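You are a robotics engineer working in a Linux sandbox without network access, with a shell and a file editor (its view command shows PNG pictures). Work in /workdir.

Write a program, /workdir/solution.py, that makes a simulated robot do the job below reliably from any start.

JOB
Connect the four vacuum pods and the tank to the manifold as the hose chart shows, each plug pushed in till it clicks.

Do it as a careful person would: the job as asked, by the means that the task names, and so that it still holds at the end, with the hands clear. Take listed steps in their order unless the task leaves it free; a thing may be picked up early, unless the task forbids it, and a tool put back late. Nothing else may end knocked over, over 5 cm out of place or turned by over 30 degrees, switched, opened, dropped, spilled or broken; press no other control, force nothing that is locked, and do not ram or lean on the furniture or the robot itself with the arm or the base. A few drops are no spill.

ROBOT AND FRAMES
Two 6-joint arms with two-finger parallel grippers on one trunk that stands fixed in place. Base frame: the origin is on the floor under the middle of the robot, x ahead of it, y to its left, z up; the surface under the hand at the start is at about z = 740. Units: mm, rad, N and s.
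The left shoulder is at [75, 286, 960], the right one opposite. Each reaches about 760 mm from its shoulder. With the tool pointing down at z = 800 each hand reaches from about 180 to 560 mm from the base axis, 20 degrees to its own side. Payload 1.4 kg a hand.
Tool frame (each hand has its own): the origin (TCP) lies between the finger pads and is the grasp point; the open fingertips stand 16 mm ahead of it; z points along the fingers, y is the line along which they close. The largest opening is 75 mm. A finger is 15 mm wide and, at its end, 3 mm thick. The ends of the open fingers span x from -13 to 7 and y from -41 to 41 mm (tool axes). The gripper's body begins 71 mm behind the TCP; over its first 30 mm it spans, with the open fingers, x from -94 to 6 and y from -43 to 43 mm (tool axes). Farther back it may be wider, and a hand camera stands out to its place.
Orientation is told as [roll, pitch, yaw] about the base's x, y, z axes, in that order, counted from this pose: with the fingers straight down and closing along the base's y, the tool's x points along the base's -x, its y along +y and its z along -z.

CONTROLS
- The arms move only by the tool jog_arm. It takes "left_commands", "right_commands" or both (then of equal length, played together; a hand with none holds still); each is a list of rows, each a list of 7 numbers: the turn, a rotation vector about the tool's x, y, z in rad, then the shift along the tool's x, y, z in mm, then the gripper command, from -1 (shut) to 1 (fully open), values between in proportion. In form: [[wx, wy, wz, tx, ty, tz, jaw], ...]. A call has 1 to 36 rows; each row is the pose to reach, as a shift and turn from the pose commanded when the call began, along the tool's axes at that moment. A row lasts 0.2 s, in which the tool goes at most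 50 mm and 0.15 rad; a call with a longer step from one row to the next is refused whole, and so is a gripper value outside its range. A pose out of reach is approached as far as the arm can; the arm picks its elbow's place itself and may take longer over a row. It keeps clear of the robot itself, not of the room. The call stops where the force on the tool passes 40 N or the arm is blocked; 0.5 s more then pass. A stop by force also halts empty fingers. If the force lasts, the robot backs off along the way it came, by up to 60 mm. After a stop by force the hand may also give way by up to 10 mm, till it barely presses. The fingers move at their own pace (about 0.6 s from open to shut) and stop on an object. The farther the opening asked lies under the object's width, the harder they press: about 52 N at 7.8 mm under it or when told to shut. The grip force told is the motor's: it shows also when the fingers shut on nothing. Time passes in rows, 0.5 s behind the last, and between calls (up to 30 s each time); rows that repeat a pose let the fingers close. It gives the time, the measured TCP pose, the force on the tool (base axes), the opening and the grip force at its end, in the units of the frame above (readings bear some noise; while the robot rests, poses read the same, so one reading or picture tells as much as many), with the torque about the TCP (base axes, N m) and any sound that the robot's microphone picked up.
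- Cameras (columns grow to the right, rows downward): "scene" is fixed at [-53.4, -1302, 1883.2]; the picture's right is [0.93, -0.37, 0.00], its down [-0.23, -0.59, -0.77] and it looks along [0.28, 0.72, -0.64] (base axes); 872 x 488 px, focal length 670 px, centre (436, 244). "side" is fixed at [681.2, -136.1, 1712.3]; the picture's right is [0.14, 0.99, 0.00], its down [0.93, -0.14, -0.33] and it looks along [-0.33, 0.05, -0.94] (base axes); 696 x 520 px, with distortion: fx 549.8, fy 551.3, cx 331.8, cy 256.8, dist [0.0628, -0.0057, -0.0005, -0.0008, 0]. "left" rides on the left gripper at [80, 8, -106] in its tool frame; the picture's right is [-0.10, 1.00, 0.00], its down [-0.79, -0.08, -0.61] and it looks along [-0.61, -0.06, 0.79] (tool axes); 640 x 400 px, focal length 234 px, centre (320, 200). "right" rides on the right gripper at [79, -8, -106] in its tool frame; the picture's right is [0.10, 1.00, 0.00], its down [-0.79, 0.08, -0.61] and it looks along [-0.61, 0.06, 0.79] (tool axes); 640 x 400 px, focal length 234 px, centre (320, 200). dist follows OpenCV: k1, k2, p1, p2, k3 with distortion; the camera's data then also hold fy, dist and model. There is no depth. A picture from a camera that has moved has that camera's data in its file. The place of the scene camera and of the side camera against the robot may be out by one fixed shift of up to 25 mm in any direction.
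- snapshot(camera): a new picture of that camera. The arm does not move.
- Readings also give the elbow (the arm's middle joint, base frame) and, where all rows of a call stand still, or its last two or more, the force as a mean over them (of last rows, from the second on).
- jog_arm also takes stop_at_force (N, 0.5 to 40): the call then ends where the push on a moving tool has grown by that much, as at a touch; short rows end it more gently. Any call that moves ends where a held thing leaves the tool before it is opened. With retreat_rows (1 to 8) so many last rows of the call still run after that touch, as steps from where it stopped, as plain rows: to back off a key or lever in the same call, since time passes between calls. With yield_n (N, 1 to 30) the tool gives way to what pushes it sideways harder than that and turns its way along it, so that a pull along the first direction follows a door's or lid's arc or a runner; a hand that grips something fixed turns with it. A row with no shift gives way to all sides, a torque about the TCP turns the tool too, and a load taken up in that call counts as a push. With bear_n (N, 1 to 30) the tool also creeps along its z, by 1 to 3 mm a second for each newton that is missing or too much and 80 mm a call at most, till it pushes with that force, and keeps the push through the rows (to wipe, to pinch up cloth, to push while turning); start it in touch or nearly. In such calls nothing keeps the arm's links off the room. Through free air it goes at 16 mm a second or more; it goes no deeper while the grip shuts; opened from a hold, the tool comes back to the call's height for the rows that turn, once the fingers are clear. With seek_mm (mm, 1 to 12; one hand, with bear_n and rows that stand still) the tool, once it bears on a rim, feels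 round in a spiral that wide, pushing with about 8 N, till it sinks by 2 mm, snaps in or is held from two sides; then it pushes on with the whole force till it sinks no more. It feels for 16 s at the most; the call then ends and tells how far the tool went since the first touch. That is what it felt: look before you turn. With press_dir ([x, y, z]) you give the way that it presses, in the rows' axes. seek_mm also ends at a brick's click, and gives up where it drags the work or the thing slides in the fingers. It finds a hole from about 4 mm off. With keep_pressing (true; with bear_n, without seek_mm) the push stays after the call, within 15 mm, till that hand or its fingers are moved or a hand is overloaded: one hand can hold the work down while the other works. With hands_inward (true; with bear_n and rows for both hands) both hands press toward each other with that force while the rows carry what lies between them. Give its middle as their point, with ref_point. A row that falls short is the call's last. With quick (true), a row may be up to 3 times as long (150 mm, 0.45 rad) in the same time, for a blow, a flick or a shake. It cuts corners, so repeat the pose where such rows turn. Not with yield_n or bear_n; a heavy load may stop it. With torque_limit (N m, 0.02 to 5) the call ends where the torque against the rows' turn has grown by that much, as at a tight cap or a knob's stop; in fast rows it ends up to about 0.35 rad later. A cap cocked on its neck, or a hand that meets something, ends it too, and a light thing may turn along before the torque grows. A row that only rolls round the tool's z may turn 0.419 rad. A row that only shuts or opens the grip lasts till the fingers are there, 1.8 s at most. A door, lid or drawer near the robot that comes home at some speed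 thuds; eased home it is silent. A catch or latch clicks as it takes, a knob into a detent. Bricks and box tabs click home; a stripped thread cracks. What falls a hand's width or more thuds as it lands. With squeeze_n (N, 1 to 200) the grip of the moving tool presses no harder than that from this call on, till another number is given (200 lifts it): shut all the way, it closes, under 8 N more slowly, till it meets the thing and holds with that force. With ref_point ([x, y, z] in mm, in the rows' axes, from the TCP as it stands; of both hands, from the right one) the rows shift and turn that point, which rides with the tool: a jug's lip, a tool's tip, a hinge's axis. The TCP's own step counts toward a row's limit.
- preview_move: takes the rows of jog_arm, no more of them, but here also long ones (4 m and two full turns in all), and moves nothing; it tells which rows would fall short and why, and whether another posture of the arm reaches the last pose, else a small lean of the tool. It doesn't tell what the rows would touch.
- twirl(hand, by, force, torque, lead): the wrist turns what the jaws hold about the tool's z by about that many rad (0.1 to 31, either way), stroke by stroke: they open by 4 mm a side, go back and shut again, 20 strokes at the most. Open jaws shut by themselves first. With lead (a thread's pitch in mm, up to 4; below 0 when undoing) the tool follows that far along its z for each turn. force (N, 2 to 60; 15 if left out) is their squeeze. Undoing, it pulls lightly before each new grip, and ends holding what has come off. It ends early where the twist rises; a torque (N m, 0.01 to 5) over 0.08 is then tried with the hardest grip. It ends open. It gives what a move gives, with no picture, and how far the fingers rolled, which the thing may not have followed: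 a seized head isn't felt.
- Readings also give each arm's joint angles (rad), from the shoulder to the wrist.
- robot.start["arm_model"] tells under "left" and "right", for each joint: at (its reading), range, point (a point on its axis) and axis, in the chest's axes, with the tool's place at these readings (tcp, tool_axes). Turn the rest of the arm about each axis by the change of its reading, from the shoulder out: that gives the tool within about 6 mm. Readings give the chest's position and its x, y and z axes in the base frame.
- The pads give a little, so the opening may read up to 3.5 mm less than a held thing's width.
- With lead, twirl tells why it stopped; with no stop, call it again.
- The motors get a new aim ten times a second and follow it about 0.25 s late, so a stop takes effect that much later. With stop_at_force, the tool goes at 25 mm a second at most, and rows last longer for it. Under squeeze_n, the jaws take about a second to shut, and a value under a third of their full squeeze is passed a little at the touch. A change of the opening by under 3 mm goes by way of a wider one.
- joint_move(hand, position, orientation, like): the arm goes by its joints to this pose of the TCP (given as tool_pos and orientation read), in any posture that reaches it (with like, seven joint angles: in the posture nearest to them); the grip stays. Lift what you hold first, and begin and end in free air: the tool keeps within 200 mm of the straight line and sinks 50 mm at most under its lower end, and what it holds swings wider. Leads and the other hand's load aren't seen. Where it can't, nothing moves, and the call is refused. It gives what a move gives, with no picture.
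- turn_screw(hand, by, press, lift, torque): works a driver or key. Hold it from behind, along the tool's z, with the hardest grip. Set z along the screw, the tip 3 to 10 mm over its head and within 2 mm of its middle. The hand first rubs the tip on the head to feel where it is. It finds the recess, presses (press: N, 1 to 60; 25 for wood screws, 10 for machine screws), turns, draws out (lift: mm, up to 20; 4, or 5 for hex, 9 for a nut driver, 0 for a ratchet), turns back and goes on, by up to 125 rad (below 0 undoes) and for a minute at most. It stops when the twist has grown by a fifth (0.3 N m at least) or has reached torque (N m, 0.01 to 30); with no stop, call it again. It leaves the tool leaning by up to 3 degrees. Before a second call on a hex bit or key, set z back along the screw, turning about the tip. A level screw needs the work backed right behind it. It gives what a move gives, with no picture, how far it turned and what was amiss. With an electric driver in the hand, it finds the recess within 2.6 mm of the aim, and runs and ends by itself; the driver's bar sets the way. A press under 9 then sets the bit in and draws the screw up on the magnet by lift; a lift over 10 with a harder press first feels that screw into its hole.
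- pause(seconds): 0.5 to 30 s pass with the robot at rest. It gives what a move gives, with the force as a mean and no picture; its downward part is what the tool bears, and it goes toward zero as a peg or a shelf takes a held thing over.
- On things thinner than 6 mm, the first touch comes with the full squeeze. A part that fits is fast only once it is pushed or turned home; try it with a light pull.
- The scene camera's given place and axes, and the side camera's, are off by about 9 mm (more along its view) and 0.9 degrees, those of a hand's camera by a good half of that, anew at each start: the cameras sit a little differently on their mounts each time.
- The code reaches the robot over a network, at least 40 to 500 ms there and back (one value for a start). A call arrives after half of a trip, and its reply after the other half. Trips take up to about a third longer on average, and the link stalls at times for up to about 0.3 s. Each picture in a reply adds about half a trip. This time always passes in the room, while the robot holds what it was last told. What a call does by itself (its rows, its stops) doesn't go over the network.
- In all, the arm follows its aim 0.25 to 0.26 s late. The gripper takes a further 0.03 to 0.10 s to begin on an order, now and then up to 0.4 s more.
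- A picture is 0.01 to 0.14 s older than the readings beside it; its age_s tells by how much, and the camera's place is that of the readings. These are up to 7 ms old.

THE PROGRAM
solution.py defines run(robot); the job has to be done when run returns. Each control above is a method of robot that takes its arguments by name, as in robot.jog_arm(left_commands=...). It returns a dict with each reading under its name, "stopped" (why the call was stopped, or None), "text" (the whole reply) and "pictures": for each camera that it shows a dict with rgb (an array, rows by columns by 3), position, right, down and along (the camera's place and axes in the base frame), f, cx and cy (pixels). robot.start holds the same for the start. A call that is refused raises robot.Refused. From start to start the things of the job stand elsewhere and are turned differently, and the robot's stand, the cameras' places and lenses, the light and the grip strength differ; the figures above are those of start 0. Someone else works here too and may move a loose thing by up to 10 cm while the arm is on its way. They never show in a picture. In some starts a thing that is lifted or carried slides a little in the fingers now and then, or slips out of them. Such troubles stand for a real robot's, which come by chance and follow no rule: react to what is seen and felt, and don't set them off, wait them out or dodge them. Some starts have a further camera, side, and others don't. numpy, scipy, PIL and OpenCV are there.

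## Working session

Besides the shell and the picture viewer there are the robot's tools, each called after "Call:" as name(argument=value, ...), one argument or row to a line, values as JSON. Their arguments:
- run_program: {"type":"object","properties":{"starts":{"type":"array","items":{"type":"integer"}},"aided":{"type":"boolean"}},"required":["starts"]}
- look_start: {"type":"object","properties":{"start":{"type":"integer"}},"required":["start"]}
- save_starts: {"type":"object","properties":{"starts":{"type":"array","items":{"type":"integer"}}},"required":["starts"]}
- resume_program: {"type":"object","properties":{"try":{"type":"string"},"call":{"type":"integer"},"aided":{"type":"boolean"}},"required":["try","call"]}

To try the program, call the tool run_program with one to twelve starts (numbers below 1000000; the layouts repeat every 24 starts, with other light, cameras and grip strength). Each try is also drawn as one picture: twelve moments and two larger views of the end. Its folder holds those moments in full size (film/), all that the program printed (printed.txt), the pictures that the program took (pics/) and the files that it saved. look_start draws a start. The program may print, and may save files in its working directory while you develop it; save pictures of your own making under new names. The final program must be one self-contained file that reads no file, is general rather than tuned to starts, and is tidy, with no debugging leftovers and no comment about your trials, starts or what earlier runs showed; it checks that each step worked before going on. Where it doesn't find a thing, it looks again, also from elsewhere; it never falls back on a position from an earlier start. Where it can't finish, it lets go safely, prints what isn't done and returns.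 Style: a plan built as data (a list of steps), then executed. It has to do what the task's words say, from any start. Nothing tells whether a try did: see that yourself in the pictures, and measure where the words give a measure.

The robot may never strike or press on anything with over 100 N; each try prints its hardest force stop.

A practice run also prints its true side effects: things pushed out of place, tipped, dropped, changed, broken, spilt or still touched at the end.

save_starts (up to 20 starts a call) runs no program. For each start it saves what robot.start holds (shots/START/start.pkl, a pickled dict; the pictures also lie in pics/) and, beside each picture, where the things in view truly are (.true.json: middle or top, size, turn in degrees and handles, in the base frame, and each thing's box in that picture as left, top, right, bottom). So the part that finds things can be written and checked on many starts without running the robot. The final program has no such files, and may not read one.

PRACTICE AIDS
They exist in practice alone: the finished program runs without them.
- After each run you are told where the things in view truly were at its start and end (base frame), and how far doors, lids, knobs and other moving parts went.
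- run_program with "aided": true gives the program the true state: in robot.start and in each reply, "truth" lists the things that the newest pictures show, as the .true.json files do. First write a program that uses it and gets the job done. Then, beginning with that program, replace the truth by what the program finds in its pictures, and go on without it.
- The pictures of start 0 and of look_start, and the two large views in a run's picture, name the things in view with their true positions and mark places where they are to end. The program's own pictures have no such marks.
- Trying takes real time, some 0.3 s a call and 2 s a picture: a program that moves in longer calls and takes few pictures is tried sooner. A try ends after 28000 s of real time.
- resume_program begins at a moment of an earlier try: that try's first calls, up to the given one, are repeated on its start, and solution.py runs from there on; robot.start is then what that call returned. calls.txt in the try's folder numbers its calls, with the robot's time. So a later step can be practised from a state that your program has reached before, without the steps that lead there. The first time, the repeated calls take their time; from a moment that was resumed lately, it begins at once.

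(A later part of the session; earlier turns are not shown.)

View /workdir/v/a.png

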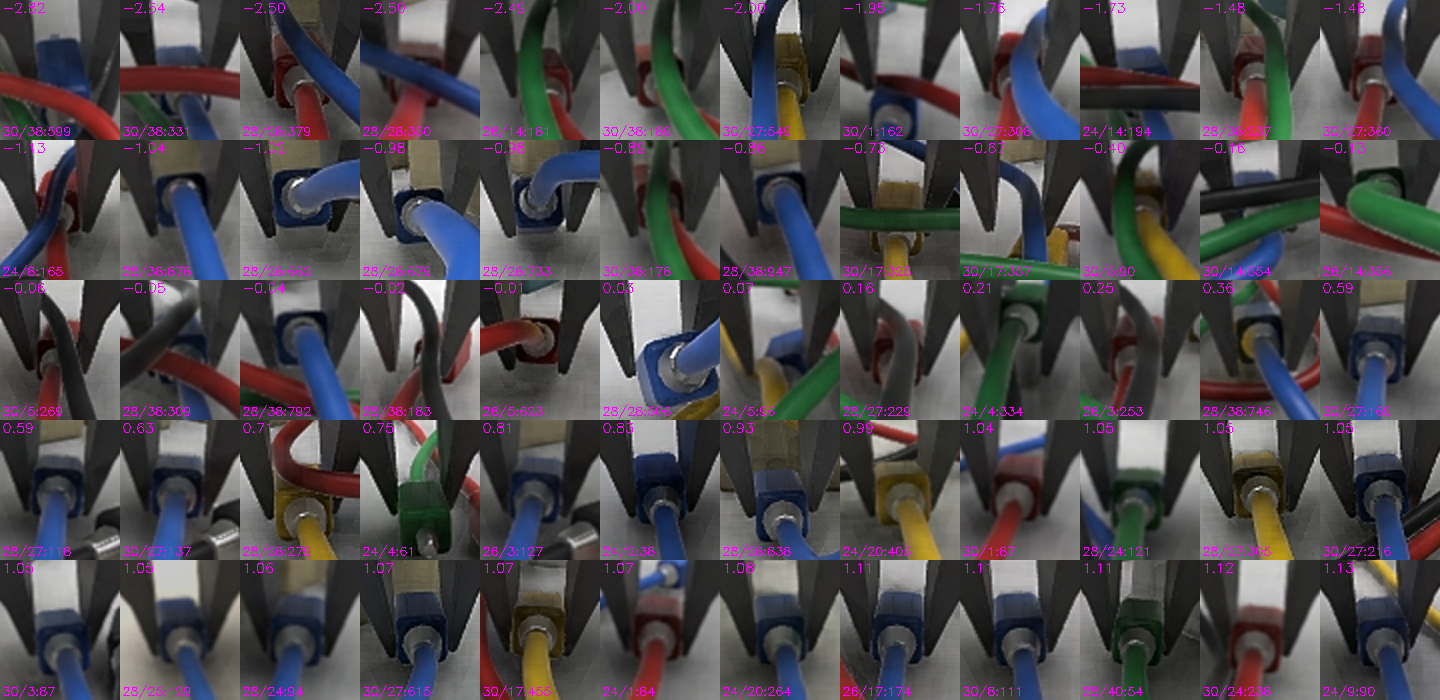

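```bash
cd /workdir && grep -E "MOVE|option" runs/030_start17/log.txt | cut -c1-150 | head -32; cat edit.py; cat dbg.py
```

```text
18 21 option POD 4 0.00 6 Plug None
18 21 MOVE green POD 4 right Plug green [ 379.0 -430.0  747.4] yaw -90.8 pitch 0.0 fit 0.69  0.00
42 54 option C 0.00 0 Plug None
42 54 MOVE green C right Plug green [429.0   4.0 747.4] yaw 55.4 pitch 0.0 fit 0.70  0.00
66 86 option POD 3 1.00 6 Plug None
66 86 MOVE red POD 3 right Plug red [ 315.0 -266.0  747.4] yaw -95.4 pitch 0.0 fit 0.75  1.00
93 123 option A 0.00 0 Plug None
93 123 MOVE red A left Plug red [416.0 154.0 747.4] yaw 60.0 pitch 0.0 fit 0.62  0.00
117 154 option POD 2 0.63 6 Plug None
117 154 MOVE blue POD 2 left Plug blue [320.0 179.0 747.4] yaw 64.6 pitch 0.0 fit 0.69  0.63
141 185 option D 0.00 0 Plug None
141 185 MOVE blue D right Plug blue [ 352.0 -269.0  747.4] yaw -64.6 pitch 0.0 fit 0.71  0.00
165 217 option POD 1 9.20 6 Plug [147.7  39.7   0.0  -0.6]
165 217 MOVE yellow POD 1 right Plug yellow [243.0  18.0 747.4] yaw 93.8 pitch 0.0 fit 0.77 TO [147.7  39.7   0.0  -0.6] 9.20
181 240 option B 10.53 6 Plug None
181 240 option POD 1 0.00 8 Plug None
181 240 MOVE yellow POD 1 left Plug yellow [387.0  67.0 747.4] yaw 55.4 pitch 0.0 fit 0.69  0.00
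205 270 option B 1.75 0 Plug None
205 270 MOVE yellow B left Plug yellow [ 244.0 -184.0  747.4] yaw -90.8 pitch 0.0 fit 0.80  1.75
229 303 option TANK 0.00 6 Plug None
229 303 MOVE black TANK right Plug black [ 280.0 -364.0  747.4] yaw -84.6 pitch 0.0 fit 0.81  0.00
253 335 option IN 2.63 0 Plug None
253 335 MOVE black IN right Plug black [288.0   1.0 747.4] yaw 109.2 pitch 0.0 fit 0.74  2.63
283 375 option B 14.81 8 Plug None
283 375 option POD 1 4.17 10 Plug None
283 375 option IN 0.00 11 Plug None
283 375 MOVE black IN right Plug black [ 359.0 -198.0  747.4] yaw 30.8 pitch 0.0 fit 0.72  0.00
289 384 option B 14.54 8 Plug None
289 384 option POD 1 4.09 10 Plug None
289 384 MOVE yellow POD 1 left Plug yellow [320.0 104.0 747.4] yaw 64.6 pitch 0.0 fit 0.73  4.09
316 418 option B 0.00 2 Plug None
316 418 MOVE yellow B right Plug yellow [ 345.0 -122.0  747.4] yaw -26.2 pitch 0.0 fit 0.60  0.00
def P(f): return f if '.' in f else f'/workdir/src/{f}.py'
def sub(f,a,b):
    f=P(f);s=open(f).read();assert s.count(a)==1,(f,a,s.count(a));open(f,'w').write(s.replace(a,b))
def between(f,a,b,new):
    f=P(f);s=open(f).read();i=s.index(a);j=s.index(b,i+1) if b else len(s);open(f,'w').write(s[:i]+new+s[j:])
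"""dev only hooks, imported by the debug build"""
import pickle,sys,os,time,numpy as np,cv2
from rec import Rec
np.set_printoptions(suppress=True,linewidth=220,precision=1,floatmode='fixed',legacy='1.25')
G={}
def begin(robot):
    r=Rec(robot);G['r']=r;G['v']=open('views.pkl','wb')
    if 'arm_model' not in r.start:
        st=pickle.load(open('/workdir/shots/0/start.pkl','rb'));s=dict(r.pause(seconds=.5));s['arm_model']=st['arm_model'];s['pictures']={}
        for k in('left','right'): s['pictures'][k]=r.snapshot(camera=k)['pictures'][k]
        r.start=s
    return r
def log(*a):
    r=G.get('r')
    if r: print('%d %.0f'%(r.n,r.t),*[('%.2f'%x if isinstance(x,float) else x) for x in a])
def show(p):
    if p is None: return 'None'
    return '%s %s yaw %.1f pitch %.1f fit %.2f'%(p.colour,p.place,np.degrees(p.yaw),np.degrees(np.arcsin(p.axes[2,0])),p.fit)
def true(p):
    r=G.get('r');place=p.place if hasattr(p,'place') else p[:3]
    T=[t for t in (r.truth or []) if 'plug' in t['name'] and (not hasattr(p,'colour') or p.colour in t['name'])]
    if not T: return ''
    t=min(T,key=lambda t:np.linalg.norm(np.array(t['centre'])-place));c=np.array(t['centre'])
    if not hasattr(p,'colour') and 'row' in G:
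        d=c-[*G['row'],772];d[1]-=min((320,215,90,45,0,-45,-90,-195,-295,-395),key=lambda y:abs(y-d[1]));d[0]+=22
        return 'REL %d %d %d t%s'%(*d,t['tilt'])
    return 'TRUE %d %d %d t%s'%(*c,t['tilt'])
def keep_view(v,body):
    r=G['r'];a=v.arm;x,y=body.map.state[36:38]
    G['row']=(min((420,470,520),key=lambda k:abs(k-x)),min((-125,-75,-25,25,75,125),key=lambda k:abs(k-y+x*body.map.yaw)))
    pickle.dump(dict(n=r.n,side=a.side,q=v.q,gap=v.gap,place=v.place,axes=v.axes,tool_place=v.tool_place,tool_axes=v.tool_axes,white=a.white,state=body.map.state.copy(),cov=body.map.cov.copy(),
      camera_place=a.camera_place,camera_axes=a.camera_axes,ports=v.ports,f=v.focus,c=v.centre+.5,truth=r.truth,filled=set(body.map.filled),rgb=cv2.imencode('.png',np.clip(v.rgb*a.white+.5,0,255).astype(np.uint8))[1]),G['v']);G['v'].flush()

def unseated(m):
    r=G['r'];x,y=G['row'];o=[]
    P={"POD 1": 320, "POD 2": 215, "A": 90, "B": 45, "C": 0, "D": -45, "IN": -90,"POD 3": -195, "POD 4": -295, "TANK": -395}
    for t in r.truth or []:
        if 'plug' not in t['name']: continue
        c=t['centre']
        for p in m.filled:
            if abs(c[1]-y-P[p])<5 and abs(c[2]-771)<6 and x-30<c[0]<x-15.5: o.append('%s dx%d'%(p,c[0]-x+22))
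        if c[2]<735: o.append('%s z%d'%(t['name'].split()[0],c[2]))
    return 'OUT '+' '.join(o) if o else ''
```

```bash
cd /workdir && wc -l src/*.py && cat build.py
```

```text
   40 src/a_head.py
  125 src/b_arm.py
  177 src/c_view.py
  186 src/d_map.py
  289 src/e_plug.py
   29 src/f_chart.py
   94 src/g_body.py
   99 src/h_grasp.py
  180 src/i_bench.py
  416 src/j_job.py
 1635 total
"""build.py [final]: joins src/*.py into solution.py"""
import glob,sys,re
final='final' in sys.argv
parts=[open(f).read().strip('\n') for f in sorted(glob.glob('/workdir/src/*.py'))]
text='\n\n\n'.join(parts)+'\n'
if final: text=''.join(l for l in text.splitlines(True) if not l.rstrip().endswith('#D'))
else: text=text.replace('\nSIDES =',"\nimport sys; sys.path.insert(0,'/workdir')\nfrom dbg import begin,log,show,true,keep_view,unseated\nSIDES =",1)
compile(text,'solution.py','exec');open('/workdir/solution.py','w').write(text);print(len(text.splitlines()),'lines')
```

```bash
cd /workdir && cat src/a_head.py src/b_arm.py src/c_view.py
```

```text
"""Connects the vacuum pods and the tank to the manifold as the hose chart shows.

Units are mm, rad and N, in the robot's base frame unless a name says otherwise.
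"""
from collections import Counter, namedtuple
from itertools import permutations, product

import cv2
import numpy as np
from scipy.spatial.transform import Rotation

SIDES = {"right": -1, "left": 1}
UP = np.array([0.0, 0.0, 1.0])
TABLE = 740.0


def unit(v):
    return v / np.linalg.norm(v, axis=-1, keepdims=True)


def turn(vector):
    return cv2.Rodrigues(np.asarray(vector, float))[0]


def turn_of(matrix):
    return cv2.Rodrigues(np.ascontiguousarray(matrix))[0].ravel()


def euler(roll, pitch, yaw):
    return turn([0, 0, yaw]) @ turn([0, pitch, 0]) @ turn([roll, 0, 0])


def wrap(angle):
    return (angle + np.pi) % (2 * np.pi) - np.pi


def heading(yaw):
    return np.array([np.cos(yaw), np.sin(yaw), 0.0])


# ---------------------------------------------------------------- arms

JOINTS = [0, 1, 3, 4, 5, 6]
FINGERS_DOWN = np.diag([-1.0, 1.0, -1.0])
PLAY = np.array([0.8, 4, 2, 10, 8, 8]) * 1e-3  # dead band of each joint's friction
BACKLASH = np.array([2.7, 1.3, 0.25, 0.45, 1.5, 0]) * 1e-3  # by which each link trails its motor
STILL = np.array([0.3, 0.4, 0.4, 1, 1, 3]) * 1e-3  # turns too small to be worth crossing it
GIVE = np.array([4, 4, 4, 85, 85, 85]) * 1e-3  # rad per N m that each joint yields
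SAG = 0.07  # no free joint rests farther than this from its aim
WIDE_OPEN = 75.0


def tool_axes(yaw, tilt, roll=0.0):
    """Axes of a tool whose fingers lean by `tilt` from straight down toward `yaw`."""
    return euler(roll, -tilt, yaw) @ FINGERS_DOWN


def tool_angles(axes):
    roll, pitch, yaw = Rotation.from_matrix(axes @ FINGERS_DOWN).as_euler("xyz")
    return np.array([yaw, -pitch, roll])


class Chain:
    """Forward and inverse kinematics of one arm."""

    def __init__(self, start, side):
        model = start["arm_model"][side]
        chest, origin = np.array(start["chest axes"]).T, np.array(start["chest position"])
        self.at = np.array(model["at"])[JOINTS]
        self.low, self.high = np.array(model["range"])[JOINTS].T
        self.points = np.array(model["point"])[JOINTS] @ chest.T + origin
        self.axes = unit(np.array(model["axis"])[JOINTS] @ chest.T)
        self.tcp = chest @ model["tcp"] + origin
        self.tool = Rotation.from_matrix(chest @ np.array(model["tool_axes"]).T).as_matrix()

    def solve(self, q):
        """The tool's place, axes and Jacobian at joint angles q."""
        rot, shift, axes, points = np.eye(3), np.zeros(3), [], []
        for axis, point, angle in zip(self.axes, self.points, q - self.at):
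            axes.append(rot @ axis)
            points.append(rot @ point + shift)
            rot = rot @ turn(axis * angle)
            shift = points[-1] - rot @ point
        place, axes = rot @ self.tcp + shift, np.array(axes)
        return place, rot @ self.tool, np.vstack([np.cross(axes, place - points).T, axes.T])

    def pose(self, q):
        return self.solve(q)[:2]

    def angles(self, place, axes, q, margin=0.0):
        """Joint angles near q for a pose, and by how much they miss it."""
        scale = np.repeat([1.0, 200.0], 3)
        for _ in range(30):
            here, here_axes, jacobian = self.solve(q)
            error = scale * np.r_[place - here, turn_of(axes @ here_axes.T)]
            if np.abs(error).max() < 0.01:
                break
            jacobian = jacobian * scale[:, None]
            step = np.linalg.solve(jacobian.T @ jacobian + 25 * np.eye(6), jacobian.T @ error)
            q = np.clip(q + step * min(1, 0.4 / np.abs(step).max()), self.low + margin, self.high - margin)
        return q, np.linalg.norm(error)

    def reaches(self, pose):
        """Whether the pose lies well inside the arm's range, elbow up."""
        axes = tool_axes(*pose[3:])
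        wrist = pose[:3] - 200 * axes[:, 2] - self.points[0]
        swing = np.arctan2(wrist[1], wrist[0])
        if abs(swing) > 1.75 or abs(swing - pose[3]) > 2.5:
            return False
        guess = np.array([swing, 0.5, 1.8, 0.6, 1.57, np.clip(swing - pose[3], -2, 2)])
        return self.angles(pose[:3], axes, guess, margin=np.array([0.1, 0.1, 0.2, 0.06, 0.2, 0.1]))[1] < 1


class Arm:
    """One arm: what it reads, what it was last told, and where its camera is said to sit."""

    def __init__(self, start, side):
        self.side, self.chain = side, Chain(start, side)
        self.motors, self.lag = np.array(start[f"{side}_joint angles"])[JOINTS], np.zeros(6)
        self.q = self.gap = None
        self.read(start)
        self.aim, self.slack, self.opening = self.q, np.zeros(6), WIDE_OPEN
        picture, (place, axes) = start["pictures"][side], self.chain.pose(self.q)
        camera = Rotation.from_matrix(np.array([picture["right"], picture["down"], picture["along"]]).T)
        self.camera_place, self.camera_axes = (picture["position"] - place) @ axes, axes.T @ camera.as_matrix()
        self.white = bench_white(picture["rgb"])

    def read(self, reply):
        axes = euler(*reply[f"{self.side}_orientation"]) @ FINGERS_DOWN
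        rough = np.array(reply[f"{self.side}_joint angles"])[JOINTS]
        motors = self.chain.angles(np.array(reply[f"{self.side}_tool_pos"]), axes, rough, margin=-0.2)[0]
        self.motors, self.lag = motors, np.clip(self.lag + motors - self.motors, -BACKLASH, BACKLASH)
        self.q = motors - self.lag
        self.gap = reply[f"{self.side}_finger_gap"]

    def lead(self, postures):
        """The aims that bring the links through these postures in spite of sag, friction and backlash."""
        aims, q, aim, slack, lag = [], self.q, self.aim, self.slack, self.lag
        for posture in postures:
            sense = np.sign(posture - q) * (np.abs(posture - q) > STILL)
            way, take_up = (posture - q) * np.abs(sense), (BACKLASH * sense - lag) * np.abs(sense)
            step = way + take_up + 0.8 * (PLAY * sense - slack) * np.abs(sense)
            q, aim, slack, lag = q + way, aim + step, np.clip(slack + step, -PLAY, PLAY), lag + take_up
            self.motors = np.where(np.abs(q - postures[-1]) > 0.012, q, self.motors)
            aims.append(np.clip(aim, self.chain.low + 0.005, self.chain.high - 0.005))
        return aims

    def in_steps(self, aims):
        """The aims, with others put between where one row would be too long."""
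        steps = []
        for last, aim in zip([self.aim] + aims, aims):
            (a, a_axes), (b, b_axes) = self.chain.pose(last), self.chain.pose(aim)
            count = int(max(np.linalg.norm(b - a) / 48, np.linalg.norm(turn_of(b_axes @ a_axes.T)) / 0.142)) + 1
            steps += [last + (aim - last) * (k + 1) / count for k in range(count)]
        return steps

    def rows(self, aims):
        """The rows of one jog_arm call for these aims."""
        origin, origin_axes = self.chain.pose(self.aim)
        return [np.r_[turn_of(origin_axes.T @ axes), (place - origin) @ origin_axes, 2 * self.opening / WIDE_OPEN - 1].tolist()
                for place, axes in map(self.chain.pose, aims)]

    def told(self, aims):
        for aim in aims:
            self.aim, self.slack = aim, np.clip(self.slack + aim - self.aim, -PLAY, PLAY)
# ---------------------------------------------------------------- pictures

HUES = {"red": 2, "yellow": 52, "green": 133, "blue": 219}
FAINT = {"red": 0.26, "yellow": 0.3, "green": 0.15, "blue": 0.26, "black": 0.2}  # the least ink of a hose
COLOURS = [*HUES, "black"]
FINGERTIP = np.array([6.5, 1.55, 15.5])  # rear corner of a fingertip, y counted from its pad
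FINGER = np.array([(x, y, z) for xs, ys, z in (((-5, 6.5), (1.2, 3.5), 15.5), ((-33, 6.5), (1.2, 12), -20),
                                               ((-66, 6.5), (1.2, 24), -45), ((-90, 6.5), (1.2, 30), -68))
                   for x in xs for y in ys], float)
PALM_HALF_WIDTH = 44
PALM = np.array([(x, y * half, z) for x in (-94, 7) for y in (-1, 1) for half, z in ((PALM_HALF_WIDTH, -68), (62, -105), (62, -125))], float)


def sample(image, pixels):
    """Image values at sub-pixel places; NaN outside the picture."""
    grid = pixels.reshape(-1, pixels.shape[-2], 2).astype(np.float32)
    values = cv2.remap(np.ascontiguousarray(image), grid, None, cv2.INTER_LINEAR, borderMode=cv2.BORDER_CONSTANT, borderValue=[np.nan] * 4)
    return values.reshape(pixels.shape[:-1] + image.shape[2:])


def bench_white(rgb):
    """The colour of the bare bench in a picture that looks down on it."""
    pixels = rgb[:160:3, ::3].reshape(-1, 3).astype(np.float32)
    return np.median(pixels[pixels.min(1) >= np.median(pixels.min(1))], axis=0)


class View:
    """A hand camera's picture, scaled so that the bench is white, and where it was taken."""

    def __init__(self, picture, arm):
        self.arm, self.q, self.gap = arm, arm.q, arm.gap
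        self.rgb = picture["rgb"].astype(np.float32) / arm.white
        self.hue, self.saturation, self.value = cv2.split(cv2.cvtColor(self.rgb, cv2.COLOR_RGB2HSV))
        self.chroma = self.saturation * self.value
        self.focus = picture["f"]
        self.centre = np.array([picture["cx"], picture["cy"]]) - 0.5
        self.place = self.axes = self.tool_place = self.tool_axes = self.blind = None
        self.inks, self.shares, self.stacks, self.ports = {}, {}, {}, []

    @property
    def eye(self):
        """The camera's place in the tool's frame."""
        return (self.place - self.tool_place) @ self.tool_axes

    def project(self, points):
        local = (points - self.place) @ self.axes
        return local[..., :2] / np.maximum(local[..., 2:], 1) * self.focus + self.centre

    def rays(self, pixels):
        flat = (pixels - self.centre) / self.focus
        return np.concatenate([flat, np.ones_like(flat[..., :1])], -1) @ self.axes.T

    def on_plane(self, pixels, point, normal):
        """Where the pixels' rays meet a plane; NaN where they don't."""
        rays = self.rays(pixels)
        reach = ((point - self.place) @ normal) / (rays @ normal + 1e-12)
        return self.place + rays * np.where(reach > 0, reach, np.nan)[..., None]

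    def at(self, image, points):
        """Image values where the points show; NaN behind the gripper."""
        pixels = self.project(points)
        values = sample(image, pixels)
        values[~(sample(self.blind, pixels) < 0.5)] = np.nan
        return values

    def in_hand(self, image, points):
        """Image values at points given in the tool's frame."""
        return sample(image, self.project(self.tool_place + points @ self.tool_axes.T))

    def fingertips(self):
        return self.tool_place + ((FINGERTIP + [0, self.gap / 2, 0]) * [[1, -1, 1], [1, 1, 1]]) @ self.tool_axes.T

    def mask_gripper(self):
        """Marks the pixels that the hand itself covers."""
        self.blind = np.zeros(self.value.shape, np.float32)
        fingers = [(FINGER + [0, self.gap / 2, 0]) * [1, side, 1] for side in (-1, 1)]
        for part in [f[k:k + 8] for f in fingers for k in (0, 4, 8)] + [PALM]:
            pixels = self.project(self.tool_place + part @ self.tool_axes.T)
            cv2.fillConvexPoly(self.blind, cv2.convexHull(pixels.round().astype(np.int32)), 1)
        self.blind = cv2.dilate(self.blind, np.ones((3, 3)))
        self.blind[[0, -1]] = self.blind[:, [0, -1]] = 1

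    def ink(self, colour):
        """How strongly each pixel has this hose colour: 0 on the bench, about 0.4 on a plug."""
        if colour not in self.inks:
            if colour == "black":
                wide = cv2.copyMakeBorder(cv2.blur(self.value, (5, 5)), *[30] * 4, cv2.BORDER_REPLICATE)
                ground = cv2.morphologyEx(wide, cv2.MORPH_CLOSE, np.ones((55, 55)))[30:-30, 30:-30]
                shade = self.value / np.clip(ground, 0.1, 1.1)
                self.inks[colour] = np.clip(0.8 - shade, 0, 0.45) * np.clip(3 - self.chroma / 0.04, 0, 1) * (ground > 0.4)
            else:
                self.inks[colour] = self.chroma * (np.abs((self.hue - HUES[colour] + 180) % 360 - 180) < 19)
        return self.inks[colour]

    def share(self, colour):
        """How much of each pixel a thing of this hose colour fills, from 0 to 1."""
        if colour not in self.shares:
            ink = self.ink(colour)
            if colour == "black":
                self.shares[colour] = np.clip(2.4 * ink + 0.12, 0, 1) * (ink > 0)
            else:
                full = cv2.dilate(ink, np.ones((5, 5)))
                self.shares[colour] = np.clip(ink / np.maximum(full, 0.01), 0, 1) * (full > FAINT[colour])
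        return self.shares[colour]

    def layers(self, colour):
        """The ink of a colour, and how much of each pixel the other hoses fill."""
        if colour not in self.stacks:
            others = [np.clip(2 * self.ink(other) / FAINT[other] - 1.4, 0, 1) for other in COLOURS if other != colour]
            self.stacks[colour] = np.dstack([self.ink(colour), np.max(others, axis=0)])
        return self.stacks[colour]


def find_fingertips(views):
    """Pixels of the open fingers' tips, from pictures in which only the background differs."""
    view, value = views[-1], np.max([np.minimum(view.value, 0.9) for view in views], axis=0)
    solid = cv2.morphologyEx((value < 0.5).astype(np.uint8), cv2.MORPH_OPEN, np.ones((9, 9)))
    found = []
    for u, v in view.project(view.fingertips()).astype(int):
        rows, columns = np.nonzero(solid[v - 25:v + 50, u - 35:u + 35])
        if not len(rows):
            return None
        u, v = int(columns[rows == rows.min()].mean()) + u - 35, rows.min() + v - 25
        patch = value[v - 22:v + 1, u - 14:u + 15]
        ground, finger = 0.85 * np.percentile(patch, 70), 1.2 * np.percentile(patch, 2)
        cover = np.clip((ground - patch) / max(ground - finger, 0.1), 0, 1)
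        width = cover.sum(1)
        above = np.nonzero(width < 2)[0]
        if not len(above) or above[-1] > 19:
            return None
        k = above[-1]
        across = cover[k + 1:k + 3].sum(0)
        found.append([u - 14 + across @ np.arange(29) / across.sum(), v - 22 + k + (2 - width[k]) / (width[k + 1] - width[k])])
    return np.array(found)


def find_holes(view, face, normal, scales):
    """Pixels of the dark holes in brass nuts on the plane of the fixtures' faces."""
    red = cv2.GaussianBlur(view.rgb[..., 0], (0, 0), 1.2)
    rows, columns = np.nonzero((red == cv2.erode(red, np.ones((5, 5)))) & (red < 0.65) & (view.blind == 0))
    points = view.on_plane(np.c_[columns, rows].astype(float), face, normal)
    points = points[(np.abs(points[:, 2] - face[2]) < 90) & (np.linalg.norm(points - view.place, axis=1) < 620)]
    if not len(points):
        return np.zeros((0, 2))
    across = np.cross(UP, normal)
    angles = np.arange(12) * np.pi / 6
    circle = np.outer(np.cos(angles), across) + np.outer(np.sin(angles), UP)
    disc = np.vstack([radius * circle for radius in np.arange(0.5, 5.6, 0.5)])
    area = np.linalg.norm(disc, axis=1)

    def around(image, middles, radius):
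        """Values on a ring; those across it stand in for any that a finger hides."""
        values = view.at(image, middles[:, None] + radius * circle)
        return np.nan_to_num(np.where(np.isnan(values), np.roll(values, 6, axis=1), values))

    holes = []
    for scale in scales:
        near = points[around(red, points, 7 * scale).min(1) > sample(red, view.project(points)[None])[0]]
        for _ in range(5):
            if len(near):
                level = view.at(red, near[:, None] + scale * disc)
                weight = np.clip(np.percentile(level, 55, axis=1)[:, None] - level, 0, None) * area + 1e-9
                near = (near + scale * (weight @ disc) / weight.sum(1)[:, None])[np.isfinite(weight).all(1)]
        if not len(near):
            continue
        ring, core = around(view.rgb, near, 7 * scale), around(view.rgb[..., 0], near, 1.2 * scale).mean(1)
        brass = (ring[..., 0] - ring[..., 2]) / np.maximum(ring[..., 0], 0.2)
        golden = np.abs(np.median(ring[..., 1] / np.maximum(ring[..., 0], 0.01), axis=1) - 0.82) < 0.13
        score = np.minimum(np.percentile(brass, 15, axis=1), 1 - core / np.maximum(np.percentile(ring[..., 0], 15, axis=1), 0.1))
        holes += [(s, p) for s, p in zip(score[golden], view.project(near[golden])) if s > 0.2]
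    kept = []
    for _, pixel in sorted(holes, key=lambda hole: -hole[0]):
        if all(np.linalg.norm(pixel - other) > 6 for other in kept):
            kept.append(pixel)
    return np.array(kept).reshape(-1, 2)
```

```bash
cd /workdir && cat src/g_body.py src/h_grasp.py
```

```text
# ---------------------------------------------------------------- moving and looking

# A pose is [x, y, z, yaw, tilt, roll] of the TCP, where it truly is according to the map.


def pose_at(place, yaw=0.0, tilt=0.0, roll=0.0):
    return np.r_[place, yaw, tilt, roll]


def shifted(pose, by):
    return pose + np.r_[by, 0, 0, 0]


class Body:
    """Both arms, steered by the map's corrections to their readings."""

    def __init__(self, robot):
        self.robot, self.map = robot, Map()
        self.arms = [Arm(robot.start, side) for side in SIDES]
        self.heard = ""

    def take(self, reply):
        self.heard += str(reply.get("heard") or "")
        for arm in self.arms:
            arm.read(reply)

    def pose(self, arm, q=None):
        """The pose of the hand, now or at these joint readings."""
        place, axes = arm.chain.pose((arm.q if q is None else q) + self.map.offsets(arm.side))
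        return pose_at(place, *tool_angles(axes))

    def play(self, aims, holds=0):
        """Sends each arm through its aims; False if the robot stopped on the way."""
        aims = {arm: arm.in_steps(own) for arm, own in aims.items()}
        count = max(map(len, aims.values())) + holds
        for first in range(0, count, 36):
            parts = {arm: [own[min(k, len(own) - 1)] for k in range(first, min(first + 36, count))] for arm, own in aims.items()}
            try:
                reply = self.robot.jog_arm(**{f"{arm.side}_commands": arm.rows(part) for arm, part in parts.items()})
            except self.robot.Refused as refusal:  #D
                log("STOPPED refused", refusal)  #D
                return False  #D
            except self.robot.Refused:
                return False
            self.take(reply)
            for arm, part in parts.items():
                arm.told(part)
            halted = [arm for arm in parts if reply["stopped"] or f"{arm.side} hand out of reach" in reply["text"]]
            if halted: log("STOPPED", reply["stopped"] or [(k, v) for k, v in reply.items() if "out of reach" in k], [self.pose(arm) for arm in aims])  #D
            for arm in halted:
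                arm.aim, arm.slack = arm.q, np.zeros(6)
            if halted:
                return False
        return True

    def course(self, arm, waypoints, pace):
        """Joint readings along straight lines through the poses, slowing down at the end."""
        offsets = self.map.offsets(arm.side)
        poses = np.array([self.pose(arm), *waypoints])
        legs = np.diff(poses, axis=0)
        marks = np.r_[0, np.cumsum(np.maximum(np.linalg.norm(legs[:, :3], axis=1) / pace,
                                              np.linalg.norm(legs[:, 3:], axis=1) / 0.12) + 1e-6)]
        times = marks[-1] - np.r_[np.arange(0.4, marks[-1] - 0.2)[::-1], 0]
        postures = [arm.q + offsets]
        for time in times:
            pose = np.array([np.interp(time, marks, column) for column in poses.T])
            postures.append(arm.chain.angles(pose[:3], tool_axes(*pose[3:]), postures[-1])[0])
        return [q - offsets for q in postures[1:]]

    def travel(self, routes, pace=40.0, holds=2):
        """Takes each arm through its poses; True if all have got to the last one."""
        moved = self.play({arm: arm.lead(self.course(arm, route, pace)) for arm, route in routes.items()}, holds)
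        if max(np.linalg.norm(self.miss(arm, route[-1])) for arm, route in routes.items()) > 12: log("MISS", [(arm.side, route[-1], self.miss(arm, route[-1])) for arm, route in routes.items()])  #D
        return moved and all(np.linalg.norm(self.miss(arm, route[-1])) < 25 for arm, route in routes.items())

    def go(self, arm, *waypoints, pace=25.0, holds=1):
        return self.travel({arm: waypoints}, pace, holds)

    def miss(self, arm, pose):
        return (self.pose(arm) - pose)[:3]

    def grip(self, arm, opening):
        arm.opening = opening
        self.play({arm: [arm.aim]})
        return arm.gap

    def snapshot(self, arm):
        return View(self.robot.snapshot(camera=arm.side)["pictures"][arm.side], arm)

    def look(self, arm, ports=()):
        view = self.snapshot(arm)
        view.ports = self.map.see(view, list(ports))
        keep_view(view, self)  #D
        return view
# ---------------------------------------------------------------- ways to take a plug

AHEAD = 12.0  # a held plug's middle lies this far before the TCP
LEAN = np.radians(35)
TANK_LEAN = np.radians(42)  # keeps the fingers' roots off the tank
FIXTURES = [(PORTS[name], half_width, height) for name, half_width, height in (
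    ("POD 1", 36, 60), ("POD 2", 36, 60), ("C", 114, 60), ("POD 3", 36, 60), ("POD 4", 36, 60), ("TANK", 38, 145))]
CHEST = [((0, 0, 810), (157, 470, 36)), ((0, 0, 750), (138, 470, 50))]  # middles and half sizes; the upper part juts out
CAMERA_BOX = np.array([(x, y, z) for x in (-30, 0, 30) for y in (-22, 22) for z in (0, -21, -42)], float)
HOVER = 80.0
ROLLS = (0, 0.3, -0.3, 0.55, -0.55)


def holding(place, axes, tilt):
    """The pose of a hand that holds a plug lying so, with the fingertips just clear of the bench."""
    above = FINGERTIP[0] * abs(np.sin(tilt)) + FINGERTIP[2] * np.cos(tilt) - PLUG[2] + 1
    return pose_at(place + axes @ [-AHEAD * min(1, tilt / LEAN), 0, above], *tool_angles(axes @ tool_axes(0, tilt)))


def overhang(held):
    """How much farther ahead than it should a plug sits in the fingers."""
    return held.place @ held.axes[:, 0] - AHEAD


def hand_points(arm, pose, opening):
    levels = np.minimum(FINGER + [0, opening / 2, 0], [np.inf, PALM_HALF_WIDTH, np.inf]).reshape(-1, 4, 3)
    finger = np.vstack([np.linspace(a, b, 5).reshape(-1, 3) for a, b in zip(levels, levels[1:])])
    points = np.vstack([finger, finger * [1, -1, 1], PALM, arm.camera_place + CAMERA_BOX @ arm.camera_axes.T])
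    return pose[:3] + points @ tool_axes(*pose[3:]).T


def distance_to(boxes, points):
    middles, halves = np.array(boxes).transpose(1, 0, 2)
    return (np.abs(points[:, None] - middles) - halves).max(2).min()


def clearance(row, points):
    """How far the points keep from the robot, the fixtures, the plugs in them and what stands behind."""
    local = (points - row.port("C")) @ euler(0, 0, row.yaw) + (PORT_HEIGHT - TABLE) * UP
    boxes = [((40, y, height / 2), (40, half_width, height / 2)) for y, half_width, height in FIXTURES]
    boxes += [((-25, PORTS[name], PORT_HEIGHT - TABLE), (25, 8, 8)) for name in row.filled]
    boxes += [((330, 0, 140), (200, 900, 140))]
    return min(distance_to(boxes, local), distance_to(CHEST, points))


class Grasp(namedtuple("Grasp", "arm tilt skew roll backward")):
    """How an arm takes a plug. Where skew or roll differ from zero, the fingers turn the plug."""

    @property
    def opening(self):
        return 28 + 20 * abs(self.skew) + 8 * abs(self.roll)

    @property
    def cost(self):
        return 5 * abs(self.skew) + 8 * abs(self.roll)

    def pose(self, plug, height=0.0):
        """The pose for taking the plug, or the one from which the fingers come down on it by that height."""
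        dip = min(plug.dip, max(self.tilt, 0)) if plug.dip > 0.1 and not self.backward else 0
        axes = euler(self.roll, dip, plug.yaw + self.skew + np.pi * self.backward)
        return holding(plug.place + (height + 8 * abs(self.roll)) * axes[:, 2], axes, self.tilt)

    def suits(self, row, plug, margin):
        pose = self.pose(plug)
        return (clearance(row, hand_points(self.arm, pose, self.opening)) > margin
                and self.arm.chain.reaches(pose) and self.arm.chain.reaches(self.pose(plug, HOVER)))


def lean_for(port):
    return TANK_LEAN if port == "TANK" else LEAN


def plugging_grasps(arms, row, port):
    """The grasps with which a plug can go into the port, the plainest and nearest first."""
    place, axes = row.port(port), euler(0, 0, row.yaw)
    poses = [holding(place + axes @ offset, axes, lean_for(port)) for offset in ([-80, 0, 40], [-65, 0, 0], [35, 0, 0])]
    able = [arm for arm in arms if all(arm.chain.reaches(pose) for pose in poses)]
    grasps = [Grasp(arm, lean_for(port), skew, roll, False)
              for arm in able for skew in (0, 0.2, -0.2, 0.42, -0.42) for roll in ROLLS[:3]]
    return sorted(grasps, key=lambda grasp: (grasp.cost, -SIDES[grasp.arm.side] * place[1]))


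def moving_grasps(arms, thing):
    """The grasps with which a plug or a piece of hose can be laid elsewhere; the last ones are for those near the robot."""
    ways = [(tilt, 0, roll) for roll in ROLLS for tilt in (0.15, 0.5, -0.2)]
    if isinstance(thing, Piece):
        ways = ways[:3] + [(tilt, side * skew, 0) for tilt, skew in ((-0.2, 0.7), (-0.4, 0.7), (-0.4, 1.1)) for side in (-1, 1)]
    arms = sorted(arms, key=lambda arm: -SIDES[arm.side] * thing.place[1])
    return [Grasp(arm, *way, backward) for way in ways for backward in (False, True) for arm in arms]


def akin(grasp, thing):
    """A moving grasp, and those to fall back on if the thing lies a little differently."""
    return [grasp] + [other for other in moving_grasps([grasp.arm], thing)
                      if other.backward == grasp.backward and other.skew * grasp.skew >= 0]


def find_grasp(row, grasps, plug, margin=4.0):
    return next((grasp for grasp in grasps if grasp.suits(row, plug, margin)), None)
```

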